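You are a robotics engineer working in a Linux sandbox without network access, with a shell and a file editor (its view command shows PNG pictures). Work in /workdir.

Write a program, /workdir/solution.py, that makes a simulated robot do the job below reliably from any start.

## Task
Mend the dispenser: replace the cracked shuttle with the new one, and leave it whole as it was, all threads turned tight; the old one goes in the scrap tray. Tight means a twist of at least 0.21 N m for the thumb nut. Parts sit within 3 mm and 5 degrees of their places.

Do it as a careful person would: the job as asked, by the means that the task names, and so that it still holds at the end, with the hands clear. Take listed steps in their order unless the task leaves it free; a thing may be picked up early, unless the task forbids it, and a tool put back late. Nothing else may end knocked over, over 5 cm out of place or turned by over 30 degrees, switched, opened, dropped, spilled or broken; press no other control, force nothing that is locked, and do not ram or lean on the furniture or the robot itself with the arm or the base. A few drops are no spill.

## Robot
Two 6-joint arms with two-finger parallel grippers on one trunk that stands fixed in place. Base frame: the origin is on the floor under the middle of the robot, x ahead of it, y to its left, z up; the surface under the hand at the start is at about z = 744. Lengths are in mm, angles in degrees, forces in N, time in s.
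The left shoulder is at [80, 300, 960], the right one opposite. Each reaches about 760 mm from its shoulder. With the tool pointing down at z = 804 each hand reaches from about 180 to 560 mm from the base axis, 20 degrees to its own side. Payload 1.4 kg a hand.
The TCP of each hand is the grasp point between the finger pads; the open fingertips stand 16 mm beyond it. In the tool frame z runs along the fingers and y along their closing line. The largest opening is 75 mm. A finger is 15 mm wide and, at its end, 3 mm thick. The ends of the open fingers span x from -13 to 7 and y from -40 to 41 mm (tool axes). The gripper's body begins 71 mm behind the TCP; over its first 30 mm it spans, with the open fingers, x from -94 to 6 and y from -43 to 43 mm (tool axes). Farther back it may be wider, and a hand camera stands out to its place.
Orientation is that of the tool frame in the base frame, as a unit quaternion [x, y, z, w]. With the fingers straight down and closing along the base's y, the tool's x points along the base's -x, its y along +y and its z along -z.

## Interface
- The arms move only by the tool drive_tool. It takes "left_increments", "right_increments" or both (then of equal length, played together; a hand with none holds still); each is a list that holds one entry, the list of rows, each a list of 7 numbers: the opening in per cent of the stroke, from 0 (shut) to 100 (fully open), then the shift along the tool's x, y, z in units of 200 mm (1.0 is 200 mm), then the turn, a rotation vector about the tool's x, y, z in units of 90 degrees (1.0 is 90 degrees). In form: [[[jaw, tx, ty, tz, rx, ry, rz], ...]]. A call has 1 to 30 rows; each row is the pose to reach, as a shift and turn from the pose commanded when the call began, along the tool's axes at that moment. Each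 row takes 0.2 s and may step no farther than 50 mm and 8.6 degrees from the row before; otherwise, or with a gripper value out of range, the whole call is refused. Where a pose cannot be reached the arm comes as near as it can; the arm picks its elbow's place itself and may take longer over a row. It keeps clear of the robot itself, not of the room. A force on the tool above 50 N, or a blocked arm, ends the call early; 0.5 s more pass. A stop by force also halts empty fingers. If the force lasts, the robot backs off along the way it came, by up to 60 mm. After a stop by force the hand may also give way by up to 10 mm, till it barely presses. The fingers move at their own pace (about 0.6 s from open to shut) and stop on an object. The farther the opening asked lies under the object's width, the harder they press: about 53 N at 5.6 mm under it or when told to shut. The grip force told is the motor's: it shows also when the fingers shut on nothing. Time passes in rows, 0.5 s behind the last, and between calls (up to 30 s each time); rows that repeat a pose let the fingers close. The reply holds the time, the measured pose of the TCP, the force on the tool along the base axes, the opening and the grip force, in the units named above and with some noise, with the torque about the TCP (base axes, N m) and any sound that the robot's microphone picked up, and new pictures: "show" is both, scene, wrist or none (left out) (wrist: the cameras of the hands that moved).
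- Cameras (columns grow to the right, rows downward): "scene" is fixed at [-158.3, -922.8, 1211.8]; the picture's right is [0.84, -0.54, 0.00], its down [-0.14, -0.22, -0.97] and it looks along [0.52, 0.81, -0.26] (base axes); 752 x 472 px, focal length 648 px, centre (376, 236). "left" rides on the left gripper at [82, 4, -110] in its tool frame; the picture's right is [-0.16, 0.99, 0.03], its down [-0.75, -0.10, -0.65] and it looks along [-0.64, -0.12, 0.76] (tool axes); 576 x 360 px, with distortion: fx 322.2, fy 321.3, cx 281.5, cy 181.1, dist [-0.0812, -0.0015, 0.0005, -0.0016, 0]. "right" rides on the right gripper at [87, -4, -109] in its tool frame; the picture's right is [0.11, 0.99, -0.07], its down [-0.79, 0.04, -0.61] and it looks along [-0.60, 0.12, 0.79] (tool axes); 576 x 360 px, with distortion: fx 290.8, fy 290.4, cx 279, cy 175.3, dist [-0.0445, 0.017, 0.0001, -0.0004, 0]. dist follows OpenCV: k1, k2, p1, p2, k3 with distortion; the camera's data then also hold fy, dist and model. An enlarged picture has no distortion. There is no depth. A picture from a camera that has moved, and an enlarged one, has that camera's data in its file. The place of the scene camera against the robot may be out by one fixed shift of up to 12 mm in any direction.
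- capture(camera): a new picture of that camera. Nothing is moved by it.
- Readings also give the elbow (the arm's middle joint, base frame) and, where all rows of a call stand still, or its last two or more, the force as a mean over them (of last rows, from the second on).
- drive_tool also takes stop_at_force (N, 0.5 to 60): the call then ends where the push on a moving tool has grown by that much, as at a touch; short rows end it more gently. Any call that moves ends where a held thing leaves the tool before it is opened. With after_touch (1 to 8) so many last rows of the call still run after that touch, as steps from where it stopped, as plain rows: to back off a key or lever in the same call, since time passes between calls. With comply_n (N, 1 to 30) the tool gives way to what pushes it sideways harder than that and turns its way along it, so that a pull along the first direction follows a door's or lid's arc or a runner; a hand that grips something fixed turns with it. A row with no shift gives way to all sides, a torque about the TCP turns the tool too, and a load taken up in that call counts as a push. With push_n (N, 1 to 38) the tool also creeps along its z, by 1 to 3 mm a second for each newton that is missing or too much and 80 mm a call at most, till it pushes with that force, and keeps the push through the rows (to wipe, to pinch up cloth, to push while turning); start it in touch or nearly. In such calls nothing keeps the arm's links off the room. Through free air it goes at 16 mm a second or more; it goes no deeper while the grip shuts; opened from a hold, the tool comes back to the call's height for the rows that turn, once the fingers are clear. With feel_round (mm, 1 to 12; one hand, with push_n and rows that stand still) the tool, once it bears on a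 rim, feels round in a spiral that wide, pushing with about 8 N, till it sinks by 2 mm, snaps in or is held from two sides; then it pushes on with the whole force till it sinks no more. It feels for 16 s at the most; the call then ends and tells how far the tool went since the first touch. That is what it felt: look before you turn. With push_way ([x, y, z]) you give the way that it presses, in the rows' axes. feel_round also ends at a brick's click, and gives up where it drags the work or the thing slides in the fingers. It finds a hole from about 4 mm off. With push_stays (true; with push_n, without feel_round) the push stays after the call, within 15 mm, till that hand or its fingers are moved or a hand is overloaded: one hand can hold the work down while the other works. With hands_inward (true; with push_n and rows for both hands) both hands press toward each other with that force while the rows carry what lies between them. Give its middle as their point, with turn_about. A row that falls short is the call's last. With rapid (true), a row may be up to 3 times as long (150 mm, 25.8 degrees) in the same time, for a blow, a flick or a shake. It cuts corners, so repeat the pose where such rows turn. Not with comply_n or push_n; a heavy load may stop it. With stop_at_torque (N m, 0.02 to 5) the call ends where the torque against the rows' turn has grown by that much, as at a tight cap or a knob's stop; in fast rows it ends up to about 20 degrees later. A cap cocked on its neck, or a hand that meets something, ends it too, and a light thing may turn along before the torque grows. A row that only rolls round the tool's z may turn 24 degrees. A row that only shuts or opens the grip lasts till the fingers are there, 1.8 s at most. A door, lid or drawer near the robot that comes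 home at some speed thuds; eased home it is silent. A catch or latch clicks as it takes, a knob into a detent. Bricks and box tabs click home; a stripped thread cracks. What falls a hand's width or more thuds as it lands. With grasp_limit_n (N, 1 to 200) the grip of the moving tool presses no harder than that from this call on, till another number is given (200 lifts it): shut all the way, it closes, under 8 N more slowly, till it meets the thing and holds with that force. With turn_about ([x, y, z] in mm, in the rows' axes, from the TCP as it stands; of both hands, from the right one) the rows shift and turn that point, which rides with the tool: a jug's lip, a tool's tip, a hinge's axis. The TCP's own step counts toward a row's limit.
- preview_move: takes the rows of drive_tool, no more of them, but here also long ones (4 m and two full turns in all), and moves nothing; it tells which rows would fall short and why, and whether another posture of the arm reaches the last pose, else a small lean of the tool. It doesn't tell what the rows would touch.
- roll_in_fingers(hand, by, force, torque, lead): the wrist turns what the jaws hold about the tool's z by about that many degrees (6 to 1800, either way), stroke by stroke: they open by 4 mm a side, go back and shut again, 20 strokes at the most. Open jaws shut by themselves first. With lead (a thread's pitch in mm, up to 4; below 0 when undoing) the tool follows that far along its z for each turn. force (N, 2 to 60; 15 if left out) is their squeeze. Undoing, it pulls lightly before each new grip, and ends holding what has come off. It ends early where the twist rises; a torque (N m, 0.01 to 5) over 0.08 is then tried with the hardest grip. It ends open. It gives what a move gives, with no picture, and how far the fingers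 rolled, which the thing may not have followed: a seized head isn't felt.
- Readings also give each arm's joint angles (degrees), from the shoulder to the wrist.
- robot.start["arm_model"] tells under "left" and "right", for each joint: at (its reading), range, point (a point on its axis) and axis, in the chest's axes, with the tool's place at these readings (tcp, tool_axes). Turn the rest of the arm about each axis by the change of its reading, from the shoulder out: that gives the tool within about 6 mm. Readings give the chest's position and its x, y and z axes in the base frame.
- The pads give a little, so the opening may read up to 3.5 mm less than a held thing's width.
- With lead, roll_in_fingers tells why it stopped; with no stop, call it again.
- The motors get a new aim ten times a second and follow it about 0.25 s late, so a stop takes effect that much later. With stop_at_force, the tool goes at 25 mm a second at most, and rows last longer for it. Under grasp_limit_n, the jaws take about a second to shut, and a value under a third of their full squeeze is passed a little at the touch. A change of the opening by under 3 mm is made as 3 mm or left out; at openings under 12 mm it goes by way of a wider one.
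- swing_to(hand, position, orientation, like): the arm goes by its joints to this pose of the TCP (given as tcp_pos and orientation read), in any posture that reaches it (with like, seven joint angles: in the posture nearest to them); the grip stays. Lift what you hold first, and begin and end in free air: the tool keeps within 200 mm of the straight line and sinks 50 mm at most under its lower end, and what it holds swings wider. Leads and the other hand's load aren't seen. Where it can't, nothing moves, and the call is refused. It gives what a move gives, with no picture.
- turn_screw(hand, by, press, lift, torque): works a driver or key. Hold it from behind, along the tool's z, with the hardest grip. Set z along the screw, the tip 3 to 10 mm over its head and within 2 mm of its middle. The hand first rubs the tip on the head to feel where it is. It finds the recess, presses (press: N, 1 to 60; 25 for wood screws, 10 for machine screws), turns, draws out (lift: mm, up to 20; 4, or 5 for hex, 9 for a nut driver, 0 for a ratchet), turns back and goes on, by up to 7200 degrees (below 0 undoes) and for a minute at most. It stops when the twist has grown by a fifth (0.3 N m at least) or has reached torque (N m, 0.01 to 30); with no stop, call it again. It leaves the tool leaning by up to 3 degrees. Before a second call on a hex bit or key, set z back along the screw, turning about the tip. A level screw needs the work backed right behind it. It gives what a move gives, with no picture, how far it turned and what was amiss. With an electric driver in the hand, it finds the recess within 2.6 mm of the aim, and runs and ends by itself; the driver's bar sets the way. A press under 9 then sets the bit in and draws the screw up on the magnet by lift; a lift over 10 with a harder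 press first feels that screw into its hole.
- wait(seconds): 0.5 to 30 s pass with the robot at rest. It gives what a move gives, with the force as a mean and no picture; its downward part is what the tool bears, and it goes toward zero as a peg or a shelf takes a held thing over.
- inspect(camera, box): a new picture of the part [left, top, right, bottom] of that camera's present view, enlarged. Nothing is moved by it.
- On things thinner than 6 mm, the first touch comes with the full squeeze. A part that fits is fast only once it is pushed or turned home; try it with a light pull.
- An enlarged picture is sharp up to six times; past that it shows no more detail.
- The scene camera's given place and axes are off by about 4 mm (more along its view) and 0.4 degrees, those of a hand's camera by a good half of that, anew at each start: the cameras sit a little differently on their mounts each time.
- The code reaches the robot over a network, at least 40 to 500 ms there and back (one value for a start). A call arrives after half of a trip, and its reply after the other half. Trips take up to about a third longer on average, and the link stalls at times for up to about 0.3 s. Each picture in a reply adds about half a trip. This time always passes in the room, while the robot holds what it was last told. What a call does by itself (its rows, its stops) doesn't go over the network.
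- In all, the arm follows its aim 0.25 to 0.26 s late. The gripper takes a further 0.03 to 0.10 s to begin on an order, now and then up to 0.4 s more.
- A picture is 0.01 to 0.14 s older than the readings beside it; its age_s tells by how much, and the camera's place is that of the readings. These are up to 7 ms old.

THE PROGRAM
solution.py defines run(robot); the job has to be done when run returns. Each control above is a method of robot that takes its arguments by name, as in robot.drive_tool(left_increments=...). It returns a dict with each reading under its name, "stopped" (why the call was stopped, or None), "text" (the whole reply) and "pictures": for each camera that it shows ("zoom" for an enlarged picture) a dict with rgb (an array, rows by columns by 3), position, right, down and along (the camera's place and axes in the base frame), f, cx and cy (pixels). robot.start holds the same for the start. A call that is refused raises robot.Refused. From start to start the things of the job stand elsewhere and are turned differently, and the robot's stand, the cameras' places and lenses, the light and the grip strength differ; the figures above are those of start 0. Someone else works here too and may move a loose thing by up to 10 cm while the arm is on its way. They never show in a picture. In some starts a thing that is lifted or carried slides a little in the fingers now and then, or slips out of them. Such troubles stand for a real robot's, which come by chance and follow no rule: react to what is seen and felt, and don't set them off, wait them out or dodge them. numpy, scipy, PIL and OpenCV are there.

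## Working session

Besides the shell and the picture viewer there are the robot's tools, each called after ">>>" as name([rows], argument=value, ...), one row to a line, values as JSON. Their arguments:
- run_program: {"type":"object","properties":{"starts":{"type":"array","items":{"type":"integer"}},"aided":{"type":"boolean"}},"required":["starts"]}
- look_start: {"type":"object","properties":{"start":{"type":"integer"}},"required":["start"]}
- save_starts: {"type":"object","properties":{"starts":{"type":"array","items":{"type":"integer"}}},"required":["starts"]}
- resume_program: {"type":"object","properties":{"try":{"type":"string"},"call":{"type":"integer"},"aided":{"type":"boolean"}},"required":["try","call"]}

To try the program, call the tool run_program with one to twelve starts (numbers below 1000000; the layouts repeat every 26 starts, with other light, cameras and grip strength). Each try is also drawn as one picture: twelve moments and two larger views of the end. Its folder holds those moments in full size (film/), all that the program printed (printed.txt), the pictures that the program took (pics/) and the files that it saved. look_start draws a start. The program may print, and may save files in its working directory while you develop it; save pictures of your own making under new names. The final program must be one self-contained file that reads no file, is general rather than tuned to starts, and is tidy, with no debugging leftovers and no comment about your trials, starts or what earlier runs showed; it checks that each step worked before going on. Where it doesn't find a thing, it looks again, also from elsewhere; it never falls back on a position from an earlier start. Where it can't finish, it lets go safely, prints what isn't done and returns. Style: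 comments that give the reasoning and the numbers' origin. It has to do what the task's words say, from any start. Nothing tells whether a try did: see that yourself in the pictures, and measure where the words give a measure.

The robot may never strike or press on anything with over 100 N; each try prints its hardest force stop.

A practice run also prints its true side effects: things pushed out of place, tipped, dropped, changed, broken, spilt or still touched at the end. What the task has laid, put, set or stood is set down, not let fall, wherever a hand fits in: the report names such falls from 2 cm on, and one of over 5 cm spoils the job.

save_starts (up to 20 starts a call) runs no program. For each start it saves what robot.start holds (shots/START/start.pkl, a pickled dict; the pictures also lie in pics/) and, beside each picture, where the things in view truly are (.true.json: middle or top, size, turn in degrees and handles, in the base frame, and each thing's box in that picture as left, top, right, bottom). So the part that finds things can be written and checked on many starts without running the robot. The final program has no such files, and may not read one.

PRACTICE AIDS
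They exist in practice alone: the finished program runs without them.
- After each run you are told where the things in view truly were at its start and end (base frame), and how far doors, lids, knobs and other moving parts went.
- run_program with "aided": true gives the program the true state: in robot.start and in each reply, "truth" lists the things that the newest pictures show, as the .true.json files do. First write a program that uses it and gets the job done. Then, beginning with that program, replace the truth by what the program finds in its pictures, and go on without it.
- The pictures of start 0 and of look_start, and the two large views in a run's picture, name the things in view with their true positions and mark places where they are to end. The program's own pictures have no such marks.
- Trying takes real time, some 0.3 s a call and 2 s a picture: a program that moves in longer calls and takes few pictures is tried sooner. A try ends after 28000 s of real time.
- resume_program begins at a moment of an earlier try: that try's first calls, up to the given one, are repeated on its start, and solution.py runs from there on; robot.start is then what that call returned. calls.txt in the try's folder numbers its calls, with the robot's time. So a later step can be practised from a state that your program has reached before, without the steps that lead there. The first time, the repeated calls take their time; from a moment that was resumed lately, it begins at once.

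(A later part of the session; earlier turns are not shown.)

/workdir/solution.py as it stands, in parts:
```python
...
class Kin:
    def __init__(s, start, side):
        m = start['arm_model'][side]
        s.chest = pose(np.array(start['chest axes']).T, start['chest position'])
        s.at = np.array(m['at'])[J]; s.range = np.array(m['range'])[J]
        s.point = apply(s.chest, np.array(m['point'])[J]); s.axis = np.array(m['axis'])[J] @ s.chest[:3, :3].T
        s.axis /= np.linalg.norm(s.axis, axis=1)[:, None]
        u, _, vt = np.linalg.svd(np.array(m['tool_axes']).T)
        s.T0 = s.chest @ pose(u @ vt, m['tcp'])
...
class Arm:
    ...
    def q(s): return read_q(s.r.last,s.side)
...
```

```bash
cd /workdir && mkdir -p lib && cat > lib/a_geometry.py <<'E'
import itertools
import math

import cv2
import numpy as np
from scipy.optimize import least_squares
from scipy.spatial.transform import Rotation


class Trouble(Exception):
    """A step did not work; the text says what was seen or felt."""


# ---------------------------------------------------------------------------
# Poses (4 x 4 matrices, mm and degrees)
# ---------------------------------------------------------------------------

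def rot(vector):
    return Rotation.from_rotvec(np.radians(vector)).as_matrix()


def rotvec(R):
    return np.degrees(Rotation.from_matrix(R[:3, :3]).as_rotvec())


def about(axis, angle):
    """Rotation about x (0), y (1) or z (2)."""
    c, s = math.cos(math.radians(angle)), math.sin(math.radians(angle))
    i, j = (axis + 1) % 3, (axis + 2) % 3
    R = np.eye(3)
    R[i, i], R[i, j], R[j, i], R[j, j] = c, -s, s, c
    return R


def pose(R, p=(0, 0, 0)):
    T = np.eye(4)
    T[:3, :3], T[:3, 3] = R, p
    return T


def shift(x=0., y=0., z=0.):
    return pose(np.eye(3), (x, y, z))


def upright(p, yaw):
    return pose(about(2, yaw), p)


def inv(T):
    return pose(T[:3, :3].T, -T[:3, :3].T @ T[:3, 3])


def apply(T, points):
    return np.asarray(points, float) @ T[:3, :3].T + T[:3, 3]


def nudged(T, step, pivot=None):
    """T shifted by step[:3] and turned by step[3:] about a pivot (its own origin if none)."""
    pivot = T[:3, 3] if pivot is None else pivot
    R = rot(step[3:])
    return pose(R @ T[:3, :3], R @ (T[:3, 3] - pivot) + pivot + step[:3])


def offset(T, goal):
    """The step that nudged() needs to bring T to the goal."""
    return np.r_[goal[:3, 3] - T[:3, 3], rotvec(goal[:3, :3] @ T[:3, :3].T)]


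def norm(v):
    return float(np.linalg.norm(v))


def wrap(angle):
    return (angle + 180) % 360 - 180


def bearing(v):
    return math.degrees(math.atan2(v[1], v[0]))


def lean(T):
    """Angle of the z axis from upright."""
    return math.degrees(math.acos(np.clip(T[2, 2], -1, 1)))


def hand_axes(heading, tilt):
    """Tool axes with a level closing line, the fingers tilted from straight down toward the heading."""
    return about(2, heading) @ about(1, 180 - tilt)


# ---------------------------------------------------------------------------
# Kinematics
# ---------------------------------------------------------------------------

class Linkage:
    """Closed-form kinematics of an arm, with the lengths and ranges of robot.start["arm_model"].

    The six angles are: azimuth, three pitches (each 0 when straight on), wrist yaw, roll.
    """

    def __init__(self, start, side):
        model = start["arm_model"][side]
        point, axis = np.array(model["point"]), np.array(model["axis"])
        wrist = point[5] + axis[5] * ((point[6] - point[5]) @ axis[5])
        self.root = np.r_[point[0, :2], point[1, 2] + start["chest position"][2]]
        self.crank = norm((point[1] - point[0])[:2])
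        self.lengths = [norm(point[3] - point[1]), norm(point[4] - point[3]), norm(wrist - point[4])]
        self.hand = np.array(model["tool_axes"]) @ (model["tcp"] - wrist) * [1, 0, 1]
        # The forearm is cranked, so the elbow's and the wrist's readings differ from the plain bends.
        upper, fore = point[3] - point[1], point[4] - point[3]
        cranked = model["at"][3] - math.degrees(math.acos(upper @ fore / norm(upper) / norm(fore)))
        span = np.array(model["range"])
        turn = np.abs(span[0]).min()
        self.limits = np.array([[-turn, turn], span[1], [0, span[3, 1] - cranked],
                                span[4] + cranked, span[5] - 90, span[6]])

    def frames(self, q):
        """Poses of shoulder, elbow, wrist pitch joint, wrist point and tool."""
        R = about(2, q[0])
        p = self.root + self.crank * R[:, 0]
        chain = []
        for angle, length in zip(q[1:4], self.lengths):
            R = R @ about(1, angle)
            chain.append(pose(R, p))
            p = p + length * R[:, 2]
        chain.append(pose(R, p))
        R = R @ about(0, q[4]) @ about(2, q[5])
        return chain + [pose(R, p + R @ self.hand)]

    def tool(self, q):
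        return self.frames(q)[-1]

    def angles(self, T):
        """Joint angles for a tool pose. Beyond reach the elbow's comes out below zero."""
        upper, fore, link = self.lengths
        w = T[:3, 3] - T[:3, :3] @ self.hand - self.root
        azimuth = bearing(w)
        R = about(2, -azimuth) @ T[:3, :3]
        pitch = math.atan2(R[0, 2], R[2, 2]) % (2 * math.pi)
        out = math.hypot(w[0], w[1]) - self.crank - link * math.sin(pitch)
        up = w[2] - link * math.cos(pitch)
        c = (out ** 2 + up ** 2 - upper ** 2 - fore ** 2) / (2 * upper * fore)
        elbow = math.acos(max(c, -1)) if c < 1 else -math.sqrt(2 * (c - 1))
        shoulder = math.atan2(out, up) - math.atan2(fore * math.sin(elbow), upper + fore * math.cos(elbow))
        return np.r_[azimuth, np.degrees([shoulder, elbow, pitch - shoulder - elbow,
                                          math.asin(np.clip(-R[1, 2], -1, 1)), math.atan2(R[1, 0], R[1, 1])])]

    def slack(self, q):
        """Degrees left to the nearest end. A nearly straight elbow counts as near an end."""
        room = np.minimum(q - self.limits[:, 0], self.limits[:, 1] - q)
        return min(room.min(), (q[2] - 12) / 2)
E
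cat > lib/b_shapes.py <<'E'
# ---------------------------------------------------------------------------
# Shapes
# ---------------------------------------------------------------------------

def disc(radius, x=0., y=0.):
    a = np.linspace(0, 2 * np.pi, 32, endpoint=False)
    return np.c_[x + radius * np.cos(a), y + radius * np.sin(a)]


def rect(x0, x1, y0, y1, corner=0.):
    middles = [(x1 - corner, y1 - corner), (x0 + corner, y1 - corner),
               (x0 + corner, y0 + corner), (x1 - corner, y0 + corner)]
    if not corner:
        return np.array(middles, float)
    arcs = [np.radians(90 * k + np.linspace(0, 90, 4)) for k in range(4)]
    return np.vstack([m + corner * np.c_[np.cos(a), np.sin(a)] for m, a in zip(middles, arcs)])


class Prism:
    """An upright convex prism. A hole shows only its mouth and hides nothing."""

    def __init__(self, outline, low, high, hole=False, seam=True):
        self.low, self.high, self.hole, self.seam = low, high, hole, seam
        ahead = np.roll(outline, -1, 0)
        side = ahead - outline
        self.normal = np.c_[side[:, 1], -side[:, 0]] / np.linalg.norm(side, axis=1)[:, None]
        self.reach = (self.normal * outline).sum(1)
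        self.sharp = (self.normal * np.roll(self.normal, 1, 0)).sum(1) < 0.6
        one = np.ones(len(outline))
        self.planes = np.vstack([np.c_[self.normal, 0 * one], [0, 0, -1], [0, 0, 1]])
        self.levels = np.r_[self.reach, -low, high]
        # Edges in the order: lower rim, upper rim, uprights.
        self.starts = np.vstack([np.c_[outline, low * one], np.c_[outline, high * one], np.c_[outline, low * one]])
        self.ends = np.vstack([np.c_[ahead, low * one], np.c_[ahead, high * one], np.c_[outline, high * one]])
        self.middle = self.starts[:2 * len(one)].mean(0)
        self.radius = np.linalg.norm(self.starts - self.middle, axis=1).max()

    def shown(self, eye):
        """Which edges are creases or outlines as seen from the eye."""
        front = (self.normal @ eye[:2] > self.reach) & (not self.hole)
        return np.r_[(front & self.seam) | (eye[2] < self.low), front | (eye[2] > self.high),
                     (front != np.roll(front, 1)) | (front & self.sharp)]

    def hides(self, eye, rays, grow):
        """Which of the lines from the eye to eye + ray pass through the prism."""
        to = self.middle - eye
        near = to @ to - (rays @ to) ** 2 / (rays * rays).sum(1) < (self.radius + 2 * abs(grow)) ** 2
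        if near.any():
            rate = rays[near] @ self.planes.T
            t = (self.levels + grow - self.planes @ eye) / np.where(rate == 0, 1e-9, rate)
            enter, leave = np.where(rate < 0, t, 0).max(1), np.where(rate >= 0, t, 1).min(1)
            near[near] = np.maximum(enter, 0) < np.minimum(leave, 1)
        return near


class Body:
    """A rigid thing made of prisms, at some multiple of their size."""

    def __init__(self, prisms, size=1.):
        self.prisms, self.size = prisms, size
        self.starts = np.vstack([p.starts for p in prisms]) * size
        self.spans = np.vstack([p.ends for p in prisms]) * size - self.starts

    def edges(self, eye, step):
        """Points and directions along the edges that face the eye, a visual angle `step` apart."""
        on = np.concatenate([p.shown(eye / self.size) for p in self.prisms])
        starts, spans = self.starts[on], self.spans[on]
        to = starts + spans / 2 - eye
        angle = np.linalg.norm(np.cross(spans, to), axis=1) / (to * to).sum(1)
        total = np.r_[0, np.cumsum(angle)]
        at = np.arange(step / 2, total[-1], step)
        i = np.searchsorted(total, at, "right") - 1
        return (starts[i] + ((at - total[i]) / angle[i])[:, None] * spans[i],
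                spans[i] / np.linalg.norm(spans[i], axis=1)[:, None])

    def hides(self, eye, points, grow):
        eye, hidden = eye / self.size, np.zeros(len(points), bool)
        rays = points / self.size - eye
        for prism in self.prisms:
            if not prism.hole:
                hidden |= prism.hides(eye, rays, grow)
        return hidden

    def blocks(self):
        return [p.starts[:2 * len(p.reach)] * self.size for p in self.prisms if not p.hole]


class Parts:
    """The dispenser's parts. The figures are the product's proportions, measured in enlarged pictures
    and stated for a plate length of 126 mm; `size` is this specimen's multiple of that.

    Dispenser frame: origin on the table under the hopper, x along the plates, y away from the bead cup.
    A nut's origin is the middle of its underside, a shuttle's the point of its underside that
    belongs under the hopper.
    """

    def __init__(self, size):
        self.size = size
        rods = [Prism(disc(3, x), 66.6, 163.4) for x in (-50, 50)]
        plate = rect(-63, 63, -26, 26, 5)
        self.rods = [Body([rod], size) for rod in rods]
        self.base = Body([Prism(rect(-67, 67, -87, 76), 2.5, 9.7),
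                          Prism(rect(-28, 28, -80, -32), 9.7, 24),
                          Prism(rect(-63, 63, -26, 71), 9.7, 50),
                          Prism(rect(-63, -17, -26, 71), 50, 66.6, seam=False),
                          Prism(rect(17, 63, -26, 71), 50, 66.6, seam=False)] + rods, size)
        self.guide = Body([Prism(plate, 66.6, 74.6)], size)
        self.tube = Body([Prism(disc(25), 74.6, 144.6)], size)
        self.top = Body([Prism(plate, 144.6, 152.6), Prism(disc(9), 152.6, 169.8)], size)
        self.nut = Body([Prism(disc(8), 0, 4), Prism(disc(12.5), 4, 15),
                         Prism(disc(3.6), 0, 15, hole=True)], size)
        self.shuttle = Body([Prism(rect(-16, 16, -46, 66), 0, 16),
                             Prism(rect(-15.8, 15.8, -59.7, -46.3), 0.3, 29.7),
                             Prism(rect(-16, 16, 58, 66), 16, 28),
                             Prism(disc(6), 0, 16, hole=True)], size)
        self.rod_x = [-50 * size, 50 * size]
        self.rod_top = 164 * size
        self.nut_seat = 152.6 * size
        self.channel_floor = 50 * size
E
cat > lib/c_vision.py <<'E'
# ---------------------------------------------------------------------------
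# Pictures, and fitting shapes to their edges
# ---------------------------------------------------------------------------

class View:
    """A picture with its lens. `camera` is its pose, `clear` marks the pixels that no hand covers."""

    def __init__(self, picture):
        self.rgb = np.asarray(picture["rgb"], np.uint8)
        u, _, vt = np.linalg.svd(np.array([picture["right"], picture["down"], picture["along"]], float).T)
        self.camera = pose(u @ vt, picture["position"])
        self.focal = np.array([picture["f"], picture.get("fy", picture["f"])], float)
        self.centre = np.array([picture["cx"], picture["cy"]], float) - 0.5  # to pixel indices
        self.lens = np.array(picture.get("dist", np.zeros(5)), float)
        self.height, self.width = self.rgb.shape[:2]
        self.clear = np.ones((self.height, self.width), np.uint8)
        # The square root lets edges in shadow count about as much as lit ones.
        self.tone = 16 * np.sqrt(cv2.GaussianBlur(self.rgb.astype(np.float32), (0, 0), 0.6) + 10)

    def project(self, points):
        p = apply(inv(self.camera), points)
        x, y = (p[..., k] / np.maximum(p[..., 2], 1.) for k in (0, 1))
        k1, k2, p1, p2, k3 = self.lens
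        r = np.minimum(x * x + y * y, 2.)  # the lens formula folds back outside the picture
        g = 1 + r * (k1 + r * (k2 + r * k3))
        xy = np.clip(x * y, -1, 1)
        return np.stack([x * g + 2 * p1 * xy + p2 * (r + 2 * np.minimum(x * x, 2)),
                         y * g + 2 * p2 * xy + p1 * (r + 2 * np.minimum(y * y, 2))], -1) * self.focal + self.centre

    def rays(self, pixels):
        K = np.array([[self.focal[0], 0, self.centre[0]], [0, self.focal[1], self.centre[1]], [0, 0, 1]])
        xy = cv2.undistortPoints(np.array(pixels, float).reshape(-1, 1, 2), K, self.lens).reshape(-1, 2)
        rays = np.c_[xy, np.ones(len(xy))] @ self.camera[:3, :3].T
        return rays / np.linalg.norm(rays, axis=1)[:, None]

    def on_level(self, pixels, z):
        """Where the pixels' rays meet a level plane (very far off if they don't)."""
        rays, eye = self.rays(pixels), self.camera[:3, 3]
        return eye + rays * ((z - eye[2]) / np.minimum(rays[:, 2], -1e-3))[:, None]

    def paint(self, mask, corners, value):
        """Fill the outline of a convex block into a mask."""
        corners = corners[apply(inv(self.camera), corners)[:, 2] > 5]
        if len(corners) > 2:
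            cv2.fillConvexPoly(mask, cv2.convexHull(np.round(self.project(corners)).astype(np.int32)), value)

    def sees(self, pixels):
        inside = (pixels > 3).all(-1) & (pixels < [self.width - 4, self.height - 4]).all(-1)
        at = np.round(pixels[inside]).astype(int)
        inside[inside] = self.clear[at[:, 1], at[:, 0]] > 0
        return inside

    def across(self, points, directions):
        """Pixels of edge points, and the unit normals of the edges there."""
        pixels = self.project(points)
        along = self.project(points + 0.2 * directions) - pixels
        along /= np.maximum(np.linalg.norm(along, axis=1), 1e-9)[:, None]
        return pixels, np.c_[-along[:, 1], along[:, 0]]

    def profiles(self, pixels, normals, reach):
        """The colours across edge points, every half pixel, averaged a little along the edges."""
        steps = np.arange(-reach - 1, reach + 1.01, 0.5)
        line = pixels[:, None] + steps[:, None] * normals[:, None]
        along = (normals[:, ::-1] * [1, -1])[:, None]
        return steps, sum(cv2.remap(self.tone, (line + a * along).astype(np.float32), None, cv2.INTER_CUBIC,
                                    borderMode=cv2.BORDER_REPLICATE) for a in (-1.5, 0, 1.5)) / 3

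    def edges_near(self, pixels, normals, reach):
        """Distance and strength of the four strongest edges within reach of each point."""
        steps, colours = self.profiles(pixels, normals, reach)
        change = colours[:, 2:] - colours[:, :-2]
        grey = change.mean(2, keepdims=True)
        return peaks(steps[1:-1], np.sqrt(grey[..., 0] ** 2 + 1.5 * ((change - grey) ** 2).sum(2)), 4)


def peaks(steps, strength, count):
    """The highest peaks in each row, placed between the samples by a parabola. Under 2 is grain."""
    a, b, c = strength[:, :-2], strength[:, 1:-1], strength[:, 2:]
    height = np.where((b > a) & (b >= c) & (b > 2), b, 0)
    place = steps[1:-1] + np.clip(0.25 * (a - c) / np.minimum(a - 2 * b + c, -1e-6), -0.5, 0.5)
    best = np.argsort(-height, 1)[:, :count]
    return np.take_along_axis(place, best, 1), np.take_along_axis(height, best, 1)


def edge_field(tone, blur):
    """For each pixel, (cos, sin) of twice the gradient's angle, fading to 0 where there is no edge."""
    smooth = cv2.GaussianBlur(tone, (0, 0), 1.)
    gx, gy = cv2.Sobel(smooth, -1, 1, 0) / 8, cv2.Sobel(smooth, -1, 0, 1) / 8
    xx, xy, yy = (gx * gx).sum(2), (gx * gy).sum(2), (gy * gy).sum(2)
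    # Dividing by the strongest gradient nearby keeps the ridges narrow.
    scale = cv2.dilate(xx + yy, np.ones((5, 5))) + 12
    return cv2.GaussianBlur(np.dstack([(xx - yy) / scale, 2 * xy / scale]), (0, 0), blur)


def doubled(normals):
    return np.c_[normals[:, 0] ** 2 - normals[:, 1] ** 2, 2 * normals[:, 0] * normals[:, 1]]


def outline(view, bodies, others=(), gap=3.):
    """Points, pixels and normals of the edges of placed bodies, [(body, pose)], that a view should show."""
    eye = view.camera[:3, 3]
    found = [(T, *body.edges(apply(inv(T), eye), gap / view.focal[0])) for body, T in bodies]
    points = np.vstack([apply(T, p) for T, p, _ in found])
    pixels, normals = view.across(points, np.vstack([d @ T[:3, :3].T for T, _, d in found]))
    keep = view.sees(pixels)
    # A body is shrunk a hair so as not to hide its own edges.
    for group, grow in ((bodies, -0.15), (others, -0.15)):
        for body, T in group:
            keep[keep] = ~body.hides(apply(inv(T), eye), apply(inv(T), points[keep]), grow)
    return points[keep], pixels[keep], normals[keep]


def slide(view, bodies, others, reach):
    """Slide an outline over the picture; returns the pixel where it was and where it matches best."""
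    _, pixels, normals = outline(view, bodies, others, 4.)
    if len(pixels) < 10:
        return view.centre, view.centre
    field = np.pad(edge_field(view.tone, 1.3) * view.clear[..., None], ((reach, reach), (reach, reach), (0, 0)))
    side = 2 * reach + 1
    match = sum(field[v:v + side, u:u + side] @ d
                for (u, v), d in zip(np.round(pixels).astype(int), doubled(normals).astype(np.float32)))
    row, column = np.unravel_index(match.argmax(), match.shape)
    return pixels.mean(0), pixels.mean(0) + [column - reach, row - reach]


def fit(views, bodies, T, doubt, others=(), pivot=None, reaches=(8, 5, 3, 2, 1.5)):
    """Move the frame T, which carries bodies [(body, pose in T)], until their edges lie on the pictures'.

    doubt: how far T may be off (three shifts, three turns about the pivot, base axes).
    Returns the new T and the share of edge points that found an edge within a pixel.
    """
    pivot = T[:3, 3] if pivot is None else pivot
    start, moved, share = T, np.zeros(6), 0.
    stiffness = np.diag(1 / np.square(np.array(doubt, float)))
    for reach in reaches:
        rates, places, heights = [], [], []
        for view in views:
            points, pixels, normals = outline(view, [(b, T @ P) for b, P in bodies], others)
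            if len(points):
                rate = np.stack([((view.project(points + 0.1 * e) - pixels) * normals).sum(1)
                                 for e in np.eye(3)], 1) * 10
                rates.append(np.c_[rate, np.radians(np.cross(points - pivot - moved[:3], rate))])
                place, height = view.edges_near(pixels, normals, reach)
                places.append(place)
                heights.append(np.minimum(height, 15))
        if sum(map(len, rates)) < 12:
            return T, 0.
        J, place, height = np.vstack(rates), np.vstack(places), np.vstack(heights)
        step = np.zeros(6)
        # Each point is drawn to all edges near it, less and less widely, so that stray edges lose their pull.
        for width in np.maximum(0.5 * reach * 0.85 ** np.arange(6), 0.5):
            miss = place - (J @ step)[:, None]
            pull = height * np.exp(-0.5 * (miss / width) ** 2)
            total = pull.sum(1) + 1e-9
            # Neighbouring points err alike, so about six of them count as one measurement.
            weight = total / (total + 3) / (6 * width ** 2)
            step += np.linalg.solve(J.T @ (J * weight[:, None]) + stiffness,
                                    J.T @ (weight * (pull * miss).sum(1) / total) - stiffness @ (moved + step))
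        moved += step
        T = nudged(start, moved, pivot)
        share = float(((np.abs(place - (J @ step)[:, None]) < 1) & (height > 3)).any(1).mean())
    return T, share
E
cat > lib/d_arm.py <<'E'
# ---------------------------------------------------------------------------
# An arm with its hand and camera
# ---------------------------------------------------------------------------

STROKE = 75.
# A finger's outline as its own camera sees it (tool axes, y counted from the pad): up the outer
# edge, over the tip and down the pad's far edge.
FINGER = np.array([[6, 19.85, -42], [5.95, 7.45, -12.4], [5.85, 2.6, 15], [5, 0.15, 15.15],
                   [-5, 0, 14.8], [-17.15, 0, 1.3], [-34.6, 1.2, -17.9], [-53, 2.2, -39.9]])
# The same finger as three convex blocks, each between two cross-sections (z, far x, thickness).
FINGER_SECTIONS = [(15.5, -5, 2.7), (-12.4, -30, 7.5), (-48, -60, 23), (-72, -92, 27)]
# The corner of the fingertip that is lowest when the hand is tilted.
TIP = np.array([6., 0., 15.5])


class Arm:
    """Moves a hand to true poses: the readings are corrected by joint offsets and by the last look."""

    def __init__(self, link, side):
        self.link, self.side = link, side
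        self.linkage = Linkage(link.start, side)
        self.offsets = np.zeros(6)    # true joint angles less read ones
        self.residue = np.zeros(6)    # what the last look showed beyond that
        self.commanded = self.reading()
        self.opening = STROKE
        self.given_mount = inv(self.reading()) @ View(link.start["pictures"][side]).camera
        self.mount = self.given_mount

    def reading(self):
        state = self.link.state
        return pose(Rotation.from_quat(state[self.side + "_orientation"]).as_matrix(), state[self.side + "_tcp_pos"])

    def width(self):
        return self.link.state[self.side + "_gripper_width"]

    def angles(self):
        return self.linkage.angles(self.reading())

    def pose_at(self, q):
        return nudged(self.linkage.tool(q + self.offsets), self.residue)

    def angles_for(self, T):
        return self.linkage.angles(nudged(T, -self.residue)) - self.offsets

    def tool(self):
        return self.pose_at(self.angles())

    def aim(self):
        """The true pose that the present command stands for."""
        return self.pose_at(self.linkage.angles(self.commanded))

    def slack(self, T):
        return self.linkage.slack(self.angles_for(T))

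    def hand_blocks(self):
        """Convex blocks, in tool axes, that cover the fingers and the gripper's body."""
        half = self.width() / 2
        blocks = [np.array([[x, side * (half + y), z] for z, far, thick in pair for x in (6, far) for y in (0, thick)])
                  for side in (-1, 1) for pair in zip(FINGER_SECTIONS, FINGER_SECTIONS[1:])]
        wide = max(half + 27, 45)
        return blocks + [np.array(list(itertools.product((8, -94), (-wide, wide), (-68, -100))))]

    def play(self, postures, openings=None, **options):
        """Run through postures, one a row. Returns why the robot stopped early, or None."""
        openings = [self.opening] * len(postures) if openings is None else openings
        for first in range(0, len(postures), 30):
            poses = [self.linkage.tool(q) for q in postures[first:first + 30]]
            steps = [inv(self.commanded) @ T for T in poses]
            rows = [np.r_[100 * opening / STROKE, step[:3, 3] / 200, rotvec(step) / 90].tolist()
                    for step, opening in zip(steps, openings[first:])]
            reply = self.link.call("drive_tool", **{self.side + "_increments": [rows]}, **options)
            self.commanded, self.opening = poses[-1], openings[first + len(rows) - 1]
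            if reply["stopped"]:
                self.commanded = self.reading()
                return reply["stopped"]
        return None

    def line(self, start, goal, step=25., turn=7.):
        """Postures along a straight line, one for each row."""
        way = offset(start, goal)
        count = max(1, math.ceil(max(norm(way[:3]) / step, norm(way[3:]) / turn)))
        return [self.angles_for(nudged(start, way * k / count)) for k in range(1, count + 1)]

    def move(self, goal, step=25., rest=0, **options):
        postures = self.line(self.aim(), goal, step)
        return self.play(postures + postures[-1:] * rest, **options)

    def grip(self, opening, **options):
        self.opening = opening
        self.play([self.linkage.angles(self.commanded)], **options)
        return self.width()

    def picture(self, around=None, span=None):
        """A picture of the hand's camera; enlarged to a height of `span` mm around a point if given."""
        camera = self.tool() @ self.mount
        if around is None:
            view = View(self.link.call("capture", camera=self.side)["pictures"][self.side])
        else:
            whole = View(self.link.start["pictures"][self.side])
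            whole.camera = camera
            size = np.array([whole.width, whole.height])
            part = np.clip(span * whole.focal[1] / norm(around - camera[:3, 3]) / whole.height, 1 / 6, 0.95)
            corner = np.clip(whole.project(around) - size * part / 2, 0, size * (1 - part))
            box = [int(v) for v in np.r_[corner, corner + size * part]]
            view = View(self.link.call("inspect", camera=self.side, box=box)["pictures"]["zoom"])
        view.camera = camera
        for block in self.hand_blocks():
            view.paint(view.clear, apply(self.tool(), block), 0)
        view.clear = cv2.erode(view.clear, np.ones((5, 5)))
        return view

    def learn_mount(self, shots):
        """Find where the camera truly sits on the hand, from the outline of the black fingers.

        shots: [(view, opening)]. The camera's given place is good to about 2 mm, its axes to 0.2 degrees.
        """
        counts = (18, 12, 3, 4, 8, 10, 10)
        edge = np.repeat(np.arange(7), counts)
        spans = np.diff(FINGER, axis=0)[edge]
        points = FINGER[edge] + np.concatenate([(np.arange(n) + 0.5) / n for n in counts])[:, None] * spans
        spans /= np.linalg.norm(spans, axis=1)[:, None]
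        mirror, error, share = np.array([1, -1, 1]), np.zeros(3), 0.
        for reach in (16, 12, 9, 6, 4, 3, 2, 2):
            rates, misses = [], []
            for view, opening in shots:
                placed, view.camera = view.camera, shift(*error) @ self.given_mount
                both = points + [0, opening / 2, 0]
                both = np.vstack([both, both * mirror])
                pixels, normals = view.across(both, np.vstack([spans, -spans * mirror]))
                steps, colours = view.profiles(pixels, normals, reach)
                grey = (colours.mean(2) / 16) ** 2
                # The finger's edge is the steepest rise out of the dark, going outward.
                rise = grey[:, 2:] - grey[:, :-2]
                place, height = peaks(steps[1:-1], rise * (cv2.erode(grey, np.ones((1, 9)))[:, 1:-1] < 85), 1)
                found = (height[:, 0] > 6) & (pixels > 3).all(1) & (pixels < [view.width - 4, view.height - 4]).all(1)
                rates.append(np.stack([((view.project(both - 0.1 * e) - pixels) * normals).sum(1)
                                       for e in np.eye(3)], 1)[found] * 10)
                misses.append(place[found, 0])
                view.camera = placed
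            J, miss = np.vstack(rates), np.concatenate(misses)
            weight = 3 / reach ** 2 / (1 + (miss / (0.3 * reach)) ** 2) ** 2
            error += np.linalg.solve(J.T @ (J * weight[:, None]) + np.eye(3) / 4, J.T @ (weight * miss) - error / 4)
            share = (np.abs(miss) < 0.7).sum() / (2 * len(points) * len(shots))
        log('mount', self.side, error, share)  #DBG
        self.mount = shift(*error) @ self.given_mount
        return share > 0.5


class Link:
    """The robot's controls, with the newest readings kept at hand."""

    def __init__(self, robot):
        self.robot, self.start, self.state = robot, robot.start, robot.start

    def call(self, control, **arguments):
        try:
            reply = getattr(self.robot, control)(**arguments)
        except self.robot.Refused as refusal:
            raise Trouble(f"{control} was refused: {refusal}") from refusal
        record(control, arguments, reply)  #DBG
        if "left_tcp_pos" in reply:
            self.state = reply
        return reply
E
cat > lib/debug.py <<'E'
import pickle, time, io, traceback
np.set_printoptions(precision=2, suppress=True, linewidth=220)
_F = [None]; _N = [0]; _T0 = time.time()
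def log(*a):
    if _F[0] is None: _F[0] = open('log.txt', 'w')
    print('   ', *[round(float(x), 2) if isinstance(x, (float, np.floating)) else x for x in a], file=_F[0]); _F[0].flush()
_REC = []
def record(control, arguments, reply):
    _N[0] += 1
    _REC.append((control, arguments, {k: v for k, v in reply.items() if k != 'pictures'}))
    if control in ('capture', 'inspect'):
        log(f"\b\b\b\b#{_N[0]} {control[:3]} {arguments['camera']}".replace('\b', '')); return
    side = 'right' if 'right_increments' in arguments or arguments.get('hand') == 'right' else 'left'
    a = ' '.join(f"{k}={v}" if 'incr' not in k else f"{len(v[0])}r" for k, v in arguments.items() if k not in ('position', 'orientation', 'hand'))
    extra = ' | '.join(l for l in reply['text'].split('\n') if not l.startswith(('left', 'right', 'chest', 'head', 'time')))
    g = lambda k: str(reply.get(side + '_' + k, '')).replace(' ', '')
    log(f"#{_N[0]} {control[:5]} {side[0].upper()} {a} t{reply['time_s']} p{g('tcp_pos')} F{g('mean force') or g('ft_force')} M{g('ft_torque')} w{g('gripper_width')} g{g('grip_force')} {extra}")
def dump():
    pickle.dump(_REC, open('rec.pkl', 'wb'))
def overlay(name, view, bodies, others=(), zoom=2):
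    im = cv2.resize(view.rgb, None, fx=zoom, fy=zoom, interpolation=cv2.INTER_CUBIC)
    if bodies:
        for u, v in outline(view, bodies, others, 2.)[1]:
            x, y = int((u + .5) * zoom), int((v + .5) * zoom); im[y, x - 1:x + 1] = (0, 255, 0)
    cv2.imwrite(f'o{_N[0]:04d}_{name}.jpg', im[::-1, ::-1, ::-1], [cv2.IMWRITE_JPEG_QUALITY, 88])
def truth_pose(th):
    d = {t['name']: t for t in th if 'centre' in t}; b = d['dispenser base']
    k = (sum(b['size']) + d['top plate']['size'][0]) / (134 + 163 + 164 + 126)
    c = d['top plate']['centre']
    return upright([c[0], c[1], b['foot_top_z'][0]], b['yaw']), k
def truly(link, *names):
    if 'truth' in link.start:
        r = link.call('capture', camera='scene')
        log('TRUTH', [(t['name'], t['centre'], t['yaw'], t['tilt']) for t in r['truth'] if t['name'] in names and 'centre' in t])
E
cat > tools/build.py <<'E'
import sys,glob,re
# build.py final | build.py dev [extra files]
mode=sys.argv[1]; files=sorted(glob.glob('/workdir/lib/[0a-z]_*.py'))
parts=[open(f).read().strip('\n') for f in files]
if mode=='final':
    parts=['\n'.join(l for l in p.split('\n') if '#DBG' not in l) for p in parts]
else:
    parts+= [open('/workdir/lib/debug.py').read()]+[open(f).read() for f in sys.argv[2:]]
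out='\n\n\n'.join(parts)+'\n'
out=out.replace('"""\n\n\nimport','"""\n\nimport')
open('/workdir/solution.py' if mode!='mod' else '/workdir/tools/sol.py','w').write(out)
E
cat > src/e4.py <<'E'
class Rig:
    def __init__(s, robot):
        s.link=Link(robot); s.L=Arm(s.link,'left'); s.R=Arm(s.link,'right'); s.O,k=truth_pose(robot.start['truth']); s.parts=Parts(k); s.obs=[]
        s.nuts=[shift(x,0,s.parts.nut_seat) for x in s.parts.rod_x]; s.stack=np.eye(4); s.sh=shift(z=s.parts.channel_floor)
    def bodies(s):
        p=s.parts; return [(p.base,np.eye(4)),(p.guide,s.stack),(p.tube,s.stack),(p.top,s.stack),(p.shuttle,s.sh)]
    def nutb(s): return [(s.parts.nut,s.O@N) for N in s.nuts]
    def look(s,A,reach=0,name=None):
        v=A.picture(); T=s.O
        if reach:
            a,b=slide(v,[(b,T@P) for b,P in s.bodies()],s.nutb(),reach); r=v.rays([a,b]); T=nudged(T,np.r_[0,0,0,np.degrees(np.cross(*r))],v.camera[:3,3])
        T,share=fit([v],s.bodies(),T,[10,10,10,4,4,4] if reach else [3,3,3,1,1,1],s.nutb(),A.tool()[:3,3],(10,8,6,4,3,2,1.5) if reach else (8,5,3,2,1.5))
        true=s.O@inv(T)@A.tool(); A.residue=offset(A.linkage.tool(A.angles()+A.offsets),true); v.camera=true@A.mount
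        log('look',A.side,share,'res',A.residue); s.obs.append((A,A.angles(),inv(v.camera)@s.O))
        if name: overlay(name,v,[(b,s.O@P) for b,P in s.bodies()]+s.nutb())
        return v
    def calib(s,A):
        obs=[o for o in s.obs if o[0] is A]
        def res(x):
            O=nudged(s.O,np.r_[x[6:9],0,0,x[9]]); m=shift(z=130)
            return np.r_[np.concatenate([offset(O@m,A.linkage.tool(q+x[:6])@A.mount@T@m)/[1,1,1,.2,.2,.2] for _,q,T in obs]),x/np.r_[[3]*6,[2]*3,.5]]
        x=least_squares(res,np.zeros(10)).x; true=A.tool(); A.offsets=x[:6]; A.residue=offset(A.linkage.tool(A.angles()+A.offsets),true); log('calib',x,A.residue)
    def prepare(s,A,headings=(0,40,-40)):
        T=A.tool(); A.move(pose(T[:3,:3],[T[0,3]-20,T[1,3],max(T[2,3],970)]))
        c=apply(s.O,[0,0,150]); az=bearing(c-A.linkage.root); shots=[]
        for h in headings:
            R=hand_axes(az+h,22 if A is s.L else 40); G=pose(R,c+R@[0,0,-70]+about(2,az+h)@[-30 if A is s.L else -70,0,0])
            A.move(G); 
            if not shots:
                shots=[(A.picture(),A.width()),(View(s.link.start['pictures'][A.side]),75.)]; A.learn_mount(shots)
            s.look(A,40,'cal'); s.calib(A)
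    def nut_hand(s,N,h,tilt,dz=0):
        R=hand_axes(h,tilt); return pose(R,apply(s.O,N[:3,3])+about(2,h)@[-3,0,3+dz]-R@TIP)
    def fit_nut(s,A,i,name=None,doubt=(.3,.3,2,.5,.5,.01)):
        N=s.O@s.nuts[i]; v=A.picture(apply(N,[0,0,5]),60); others=[(b,s.O@P) for b,P in s.bodies()]
        N,share=fit([v],[(s.parts.nut,np.eye(4))],N,doubt,others,reaches=(12,8,5,3,2)); s.nuts[i]=inv(s.O)@N
        log('nut',i,s.nuts[i][:3,3]-[s.parts.rod_x[i],0,s.parts.nut_seat],rotvec(s.nuts[i]),share)
        if name: overlay(name,v,[(s.parts.nut,N)]+others)
def dither(q,amp=1.,n=6):
    a=np.array([.9,1.,-1.4,1.,1.,1.])*amp
    return [q+a*(-1)**k*(1-k/n) for k in range(n)]+[q]
def run(robot):
    try: main(Rig(robot))
    except Exception: log(traceback.format_exc()); print('crash')
    finally: dump()
E
cat > src/e4m.py <<'E'
def main(g):
    L=g.L; g.prepare(L); i=0; tilt=25
    az=bearing(apply(g.O,g.nuts[i][:3,3])-L.linkage.root)
    rng=np.random.default_rng(0)
    G0=g.nut_hand(g.nuts[i],az,tilt,35); L.move(G0); g.look(L); keep=L.residue.copy()
    for mode in ('plain','rest','d1','d2'):
        E=[]
        for j in range(8):
            L.residue=keep.copy(); G=shift(*rng.uniform(-4,4,3))@G0; q=L.angles_for(G)
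            L.play({'plain':[q],'rest':[q]*8,'d1':[q]+dither(q,1),'d2':[q]+dither(q,2,10)}[mode]); dq=L.angles()-q
            g.look(L); E.append(np.r_[offset(G,L.tool())[:3],dq])
        log('MODE',mode,'\n',np.array(E),np.std(E,0))
    hs=[h for h in range(-110,111,5) if L.slack(g.nut_hand(g.nuts[i],az+h,tilt,15))>6]; log('range',hs[0],hs[-1]); h0,h1=az+max(hs[0],-80),az+min(hs[-1],80)
    L.opening=42; L.move(g.nut_hand(g.nuts[i],h0,tilt,30)); g.look(L); g.calib(L); L.move(g.nut_hand(g.nuts[i],h0,tilt),10); g.look(L,name='at')
    for st in range(30):
        g.fit_nut(L,i,'nut' if st%4==0 else None)
        z=g.nuts[i][2,3]-g.parts.nut_seat
        L.move(g.nut_hand(g.nuts[i],h0,tilt)); L.grip(0); 
        L.play([L.angles_for(g.nut_hand(g.nuts[i],h,tilt,0)) for h in np.linspace(h0,h1,12)[1:]],rapid=True)
        if z>5 or st%4==3:
            z0=L.reading()[2,3]; L.move(g.nut_hand(g.nuts[i],h1,tilt,14),rest=2); log('pull',L.reading()[2,3]-z0)
            if L.reading()[2,3]-z0>4: g.look(L,name='off'); truly(g.link,'thumb nut'); break
            L.move(g.nut_hand(g.nuts[i],h1,tilt,0))
        L.grip(42); L.play([L.angles_for(g.nut_hand(g.nuts[i],h,tilt,1)) for h in np.linspace(h1,h0,12)[1:]],rapid=True); g.look(L)
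        if st<4: truly(g.link,'thumb nut','dispenser base')
E
python3 tools/build.py dev src/e4.py src/e4m.py
```

```text
(no output)
```

>>> run_program(starts=[16], aided=true)

```text
start 16: the program ran to its end; ended at 212 s after 170 calls; force stops 0; side effects: mend nut is still touched; picture: runs/009_start16/film.png
truly, at the start (base frame, mm): dispenser base middle [522.0, 196.0, 818.0], turned -61.0 degrees; shuttle middle [469.0, -54.0, 751.0], turned 78.0 degrees; guide plate middle [527.0, 198.0, 807.0], turned -61.0 degrees; pink hopper cone middle [527.0, 198.0, 817.0], turned -61.0 degrees; hopper tube middle [527.0, 198.0, 846.0], turned -61.0 degrees; top plate middle [527.0, 198.0, 891.0], turned -61.0 degrees; thumb nut middle [502.0, 242.0, 897.0], turned -61.0 degrees; thumb nut middle [551.0, 154.0, 897.0], turned -61.0 degrees; cracked shuttle middle [529.0, 200.0, 801.0], turned -61.0 degrees; scrap tray top [532.0, -173.0, 740.0], turned -77.0 degrees; scrap tray middle [532.0, -173.0, 751.0], turned -77.0 degrees; folded pink t-shirt middle [546.0, -582.0, 766.0], turned -83.0 degrees; folded pink t-shirt middle [551.0, -588.0, 746.0], turned -86.0 degrees; spinner leaflet middle [769.0, 468.0, 868.0], turned 96.0 degrees
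truly, at the end (base frame, mm): dispenser base middle [522.0, 196.0, 818.0], turned -61.0 degrees; shuttle middle [469.0, -54.0, 751.0], turned 78.0 degrees; guide plate middle [527.0, 199.0, 807.0], turned -61.0 degrees; pink hopper cone middle [527.0, 199.0, 817.0], turned -61.0 degrees; hopper tube middle [527.0, 198.0, 846.0], turned -61.0 degrees; top plate middle [527.0, 198.0, 891.0], turned -61.0 degrees; thumb nut middle [502.0, 242.0, 915.0], turned 56.0 degrees; thumb nut middle [551.0, 155.0, 897.0], turned -61.0 degrees; cracked shuttle middle [529.0, 200.0, 801.0], turned -61.0 degrees; scrap tray top [532.0, -173.0, 740.0], turned -77.0 degrees; scrap tray middle [532.0, -173.0, 751.0], turned -77.0 degrees; folded pink t-shirt middle [546.0, -582.0, 766.0], turned -83.0 degrees; folded pink t-shirt middle [551.0, -588.0, 746.0], turned -86.0 degrees; spinner leaflet middle [769.0, 468.0, 868.0], turned 96.0 degrees; dispenser leaflet middle [812.0, 31.0, 868.0], turned -86.0 degrees
```

```bash
cd /workdir; r=$(ls -d runs/*_start16 | tail -1); grep -E 'mount|calib|Error|File' $r/log.txt; grep -A8 MODE $r/log.txt;  sed -n '/range/,$p' $r/log.txt | grep -v -E 'cap|ins ' | head -34 | cut -c1-200; grep -E 'nut 0|pull' $r/log.txt; tail -5 $r/log.txt
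```

```text
    mount left [-0.83 -1.41  0.29] 0.91
    calib [ 1.37  1.86 -2.19  3.24  2.33  0.24 -0.68 -0.04 -0.52  0.06] [ 0.95  0.12  0.71 -0.    0.06 -0.07]
    calib [ 1.4   1.92 -2.22  3.15  2.48  0.23 -0.89 -0.22 -0.67  0.17] [ 1.49  0.48  0.8  -0.16  0.02 -0.31]
    calib [ 1.31  1.84 -2.12  3.17  2.48  0.2  -1.77 -0.12 -0.72  0.22] [ 2.83 -1.08  0.92 -0.    0.07 -0.46]
    calib [ 1.15  1.1  -0.88  2.66  2.44  0.05 -4.6   0.34 -1.35  0.31] [ 6.38 -0.26  2.98  0.34 -0.1  -0.21]
    MODE plain 
 [[-1.15  0.32  1.44 -0.05 -0.38  0.26  0.2  -0.02  0.12]
 [ 1.15 -3.57 -2.4  -0.31  0.52 -0.18 -0.15 -0.22 -0.1 ]
 [-1.22 -3.02  2.29 -0.24 -0.42  0.33 -0.16 -0.25 -0.13]
 [-2.25 -3.5   1.18 -0.27 -0.08  0.04  0.36 -0.19 -0.08]
 [ 0.39  1.86  0.41  0.17 -0.09  0.24 -0.18  0.07  0.33]
 [ 0.38 -4.   -2.43 -0.38  0.75 -0.66  0.47 -0.34 -0.16]
 [ 0.62 -0.63  0.3  -0.04  0.45 -0.6   0.49 -0.1   0.13]
 [ 0.52 -2.44 -2.61 -0.14  0.55 -0.26  0.04 -0.14  0.04]] [1.11 2.   1.84 0.17 0.43 0.36 0.27 0.12 0.16]
--
    MODE rest 
 [[-0.35 -0.52  1.66 -0.13 -0.25  0.2  -0.08 -0.18  0.08]
 [-1.72 -3.09  0.88 -0.22 -0.17  0.15  0.2  -0.18 -0.02]
 [ 0.77 -0.76  1.74 -0.05  0.24 -0.54  0.39 -0.1   0.25]
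 [ 0.09 -1.82 -0.13 -0.14  0.23 -0.24  0.21 -0.15  0.05]
 [-0.3  -4.11 -4.36 -0.34  0.57  0.08 -0.09 -0.2  -0.15]
 [ 0.45 -1.49 -0.83 -0.21  0.48 -0.5   0.35 -0.14  0.09]
 [-1.15  0.15 -0.66 -0.09  0.09  0.07  0.17 -0.13  0.09]
 [ 0.42  0.18  1.67 -0.04 -0.23  0.16 -0.18 -0.04  0.14]] [0.8  1.43 1.92 0.09 0.3  0.28 0.2  0.05 0.11]
--
    MODE d1 
 [[-0.64 -1.38 -0.99 -0.11  0.18 -0.01  0.15 -0.    0.04]
 [ 0.78 -1.31  0.22 -0.13  0.23 -0.23  0.07 -0.03  0.03]
 [-0.78 -1.08 -0.94 -0.19  0.12  0.07  0.05 -0.19  0.01]
 [-0.34 -0.74  0.04  0.02  0.22 -0.25  0.36  0.17  0.25]
 [-0.68 -1.47 -0.96 -0.11  0.39 -0.32  0.37  0.11  0.12]
 [-0.03 -1.65 -0.97 -0.18  0.15  0.07 -0.14 -0.08  0.01]
 [-0.51 -1.6  -0.46 -0.15  0.14  0.02  0.01 -0.03  0.01]
 [-0.66 -1.93 -1.23 -0.18  0.31 -0.21  0.33 -0.04 -0.03]] [0.48 0.34 0.5  0.06 0.09 0.15 0.17 0.1  0.08]
--
    MODE d2 
 [[-0.73 -2.98  0.36 -0.15 -0.06  0.07  0.04  0.08 -0.01]
 [-0.32 -1.19 -0.4  -0.14  0.11 -0.01  0.08 -0.01  0.14]
 [-0.08 -1.53 -0.61 -0.13 -0.02  0.34 -0.35 -0.02  0.16]
 [ 0.08 -0.51 -0.78 -0.13  0.19 -0.03  0.05 -0.23  0.21]
 [ 0.26 -0.72  0.54 -0.01  0.03 -0.06 -0.03  0.04  0.26]
 [-0.03 -0.63 -0.73  0.06  0.05  0.16 -0.11 -0.14  0.02]
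 [-0.17 -0.6  -0.79  0.08  0.19 -0.04  0.15  0.12  0.31]
 [-0.29 -1.18 -0.69 -0.02  0.08  0.17 -0.09  0.04  0.12]] [0.28 0.76 0.5  0.09 0.08 0.13 0.15 0.11 0.1 ]
    range -95 95
    #75 drive L 12r t92.1 p[505.5,242.6,942.1] F[-9.5,0.6,-3.1] M[-0.04,-0.02,0.05] w42.0 g0.0 
    look left 0.86 res [ 3.59 -1.22  2.9   0.37 -0.06 -0.23]
    calib [ 1.15  1.1  -0.88  2.66  2.44  0.05 -4.6   0.34 -1.35  0.31] [ 6.38 -0.26  2.98  0.34 -0.1  -0.21]
    #77 drive L 4r t94.1 p[503.3,242.4,909.4] F[6.5,0.2,2.1] M[0.02,0.05,0.0] w42.0 g0.1 
    look left 0.83 res [ 6.31  0.41  0.71  0.11 -0.12 -0.14]
    nut 0 [-0.54  0.26  0.13] [ 0.   -0.36  0.  ] 0.84
    #80 drive L 1r t95.5 p[503.6,243.5,909.3] F[-5.7,0.4,-2.5] M[0.02,-0.09,0.0] w42.0 g0.0 
    #81 drive L 1r t96.8 p[503.7,243.4,911.7] F[-0.92,-0.5,-0.11] M[0.01,-0.04,-0.02] w23.5 g53.9 
    #82 drive L 11r rapid=True t99.8 p[502.9,236.8,914.8] F[-9.2,2.7,-1.7] M[0.05,0.15,-0.07] w23.5 g53.6 
    #83 drive L 1r t100.7 p[503.7,235.6,915.4] F[-4.01,1.74,-1.24] M[-0.01,0.03,-0.03] w41.5 g0.2 
    #84 drive L 11r rapid=True t103.6 p[503.5,243.2,913.4] F[-7.7,-0.2,-2.4] M[0.01,-0.07,0.05] w41.5 g0.1 
    look left 0.85 res [ 6.41 -0.76  1.97  0.06 -0.18 -0.32]
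    TRUTH [('dispenser base', [522.0, 196.0, 818.0], -61.0, 0), ('thumb nut', [502.0, 242.0, 897.0], 99.0, 0), ('thumb nut', [551.0, 154.0, 897.0], -61.0, 0)]
    nut 0 [-0.96  0.46  0.73] [-0.24 -0.42  0.  ] 0.88
    #88 drive L 1r t105.3 p[504.3,245.7,913.6] F[0.1,-0.5,0.4] M[0.02,0.01,0.04] w41.5 g0.1 
    #89 drive L 1r t106.4 p[503.8,246.1,913.2] F[0.98,-0.53,0.7] M[0.02,0.01,0.01] w23.6 g54.1 
    #90 drive L 11r rapid=True t109.3 p[502.2,235.0,916.2] F[-6.9,2.6,-1.6] M[0.11,0.22,-0.08] w23.6 g53.7 
    #91 drive L 1r t110.3 p[503.2,235.2,914.4] F[-4.53,1.72,-0.92] M[-0.04,-0.02,-0.04] w41.7 g0.0 
    #92 drive L 11r rapid=True t113.2 p[503.3,245.1,912.9] F[-8.7,-0.2,-2.4] M[-0.03,-0.09,0.03] w41.7 g0.2 
    look left 0.88 res [ 6.38 -0.17  2.11 -0.01 -0.2  -0.35]
    TRUTH [('dispenser base', [522.0, 196.0, 818.0], -61.0, 0), ('thumb nut', [502.0, 242.0, 898.0], -101.0, 0), ('thumb nut', [551.0, 155.0, 897.0], -61.0, 0)]
    nut 0 [-1.04  0.47  1.16] [-0.33 -0.31  0.  ] 0.9
    #96 drive L 1r t114.9 p[503.2,245.5,913.1] F[-4.2,-1.2,-1.1] M[0.01,0.0,0.02] w41.7 g0.1 
    #97 drive L 1r t116.7 p[503.8,245.2,912.6] F[2.25,-0.03,1.61] M[0.0,0.15,-0.03] w23.5 g54.0 
    #98 drive L 11r rapid=True t119.6 p[502.6,235.9,916.3] F[3.5,-1.1,0.7] M[0.04,0.46,-0.08] w23.5 g53.9 
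    #99 drive L 1r t120.7 p[503.2,234.6,916.6] F[-4.52,1.87,-1.02] M[-0.01,-0.01,-0.07] w42.5 g0.0 
    #100 drive L 11r rapid=True t123.5 p[503.4,244.5,913.6] F[-8.0,0.1,-1.3] M[0.01,-0.1,0.06] w42.5 g0.1 
    look left 0.88 res [ 6.45 -0.64  1.93 -0.01 -0.18 -0.32]
    TRUTH [('dispenser base', [522.0, 196.0, 818.0], -61.0, 0), ('thumb nut', [502.0, 242.0, 898.0], 59.0, 0), ('thumb nut', [551.0, 155.0, 897.0], -61.0, 0)]
    nut 0 [-1.    0.54  1.6 ] [-0.22 -0.35  0.  ] 0.9
    #104 drive L 1r t125.4 p[503.5,244.5,912.9] F[2.1,0.3,-0.3] M[-0.01,-0.01,0.01] w42.5 g0.0 
    #105 drive L 1r t126.4 p[503.5,244.6,912.8] F[-3.67,-0.41,-0.26] M[0.09,-0.02,0.06] w23.5 g53.3 
    #106 drive L 11r rapid=True t129.3 p[502.8,236.6,916.0] F[-8.1,2.6,-2.3] M[0.11,0.01,-0.05] w23.5 g54.4 
    nut 0 [-0.54  0.26  0.13] [ 0.   -0.36  0.  ] 0.84
    nut 0 [-0.96  0.46  0.73] [-0.24 -0.42  0.  ] 0.88
    nut 0 [-1.04  0.47  1.16] [-0.33 -0.31  0.  ] 0.9
    nut 0 [-1.    0.54  1.6 ] [-0.22 -0.35  0.  ] 0.9
    pull 1.0
    nut 0 [-1.14  0.64  2.16] [-0.08 -0.35  0.  ] 0.88
    nut 0 [-1.17  0.63  2.63] [-0.05 -0.32  0.  ] 0.9
    nut 0 [-1.25  0.63  3.11] [-0.11 -0.31  0.  ] 0.88
    nut 0 [-1.16  0.6   3.51] [-0.11 -0.34  0.  ] 0.89
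    pull 1.0
    nut 0 [-1.11  0.61  3.93] [ 0.06 -0.32  0.  ] 0.87
    nut 0 [-1.14  0.61  4.41] [ 0.07 -0.33  0.  ] 0.86
    nut 0 [-1.14  0.69  4.9 ] [ 0.02 -0.36  0.  ] 0.86
    nut 0 [-1.08  0.68  5.25] [-0.02 -0.34  0.  ] 0.82
    pull 13.2
    pull 13.2
    #169 cap left
    look left 0.95 res [ 6.88 -0.98  1.95 -0.59 -0.18 -0.65]
    #170 cap scene
    TRUTH [('thumb nut', [502.0, 242.0, 915.0], 56.0, 1), ('thumb nut', [551.0, 155.0, 897.0], -61.0, 0)]
```

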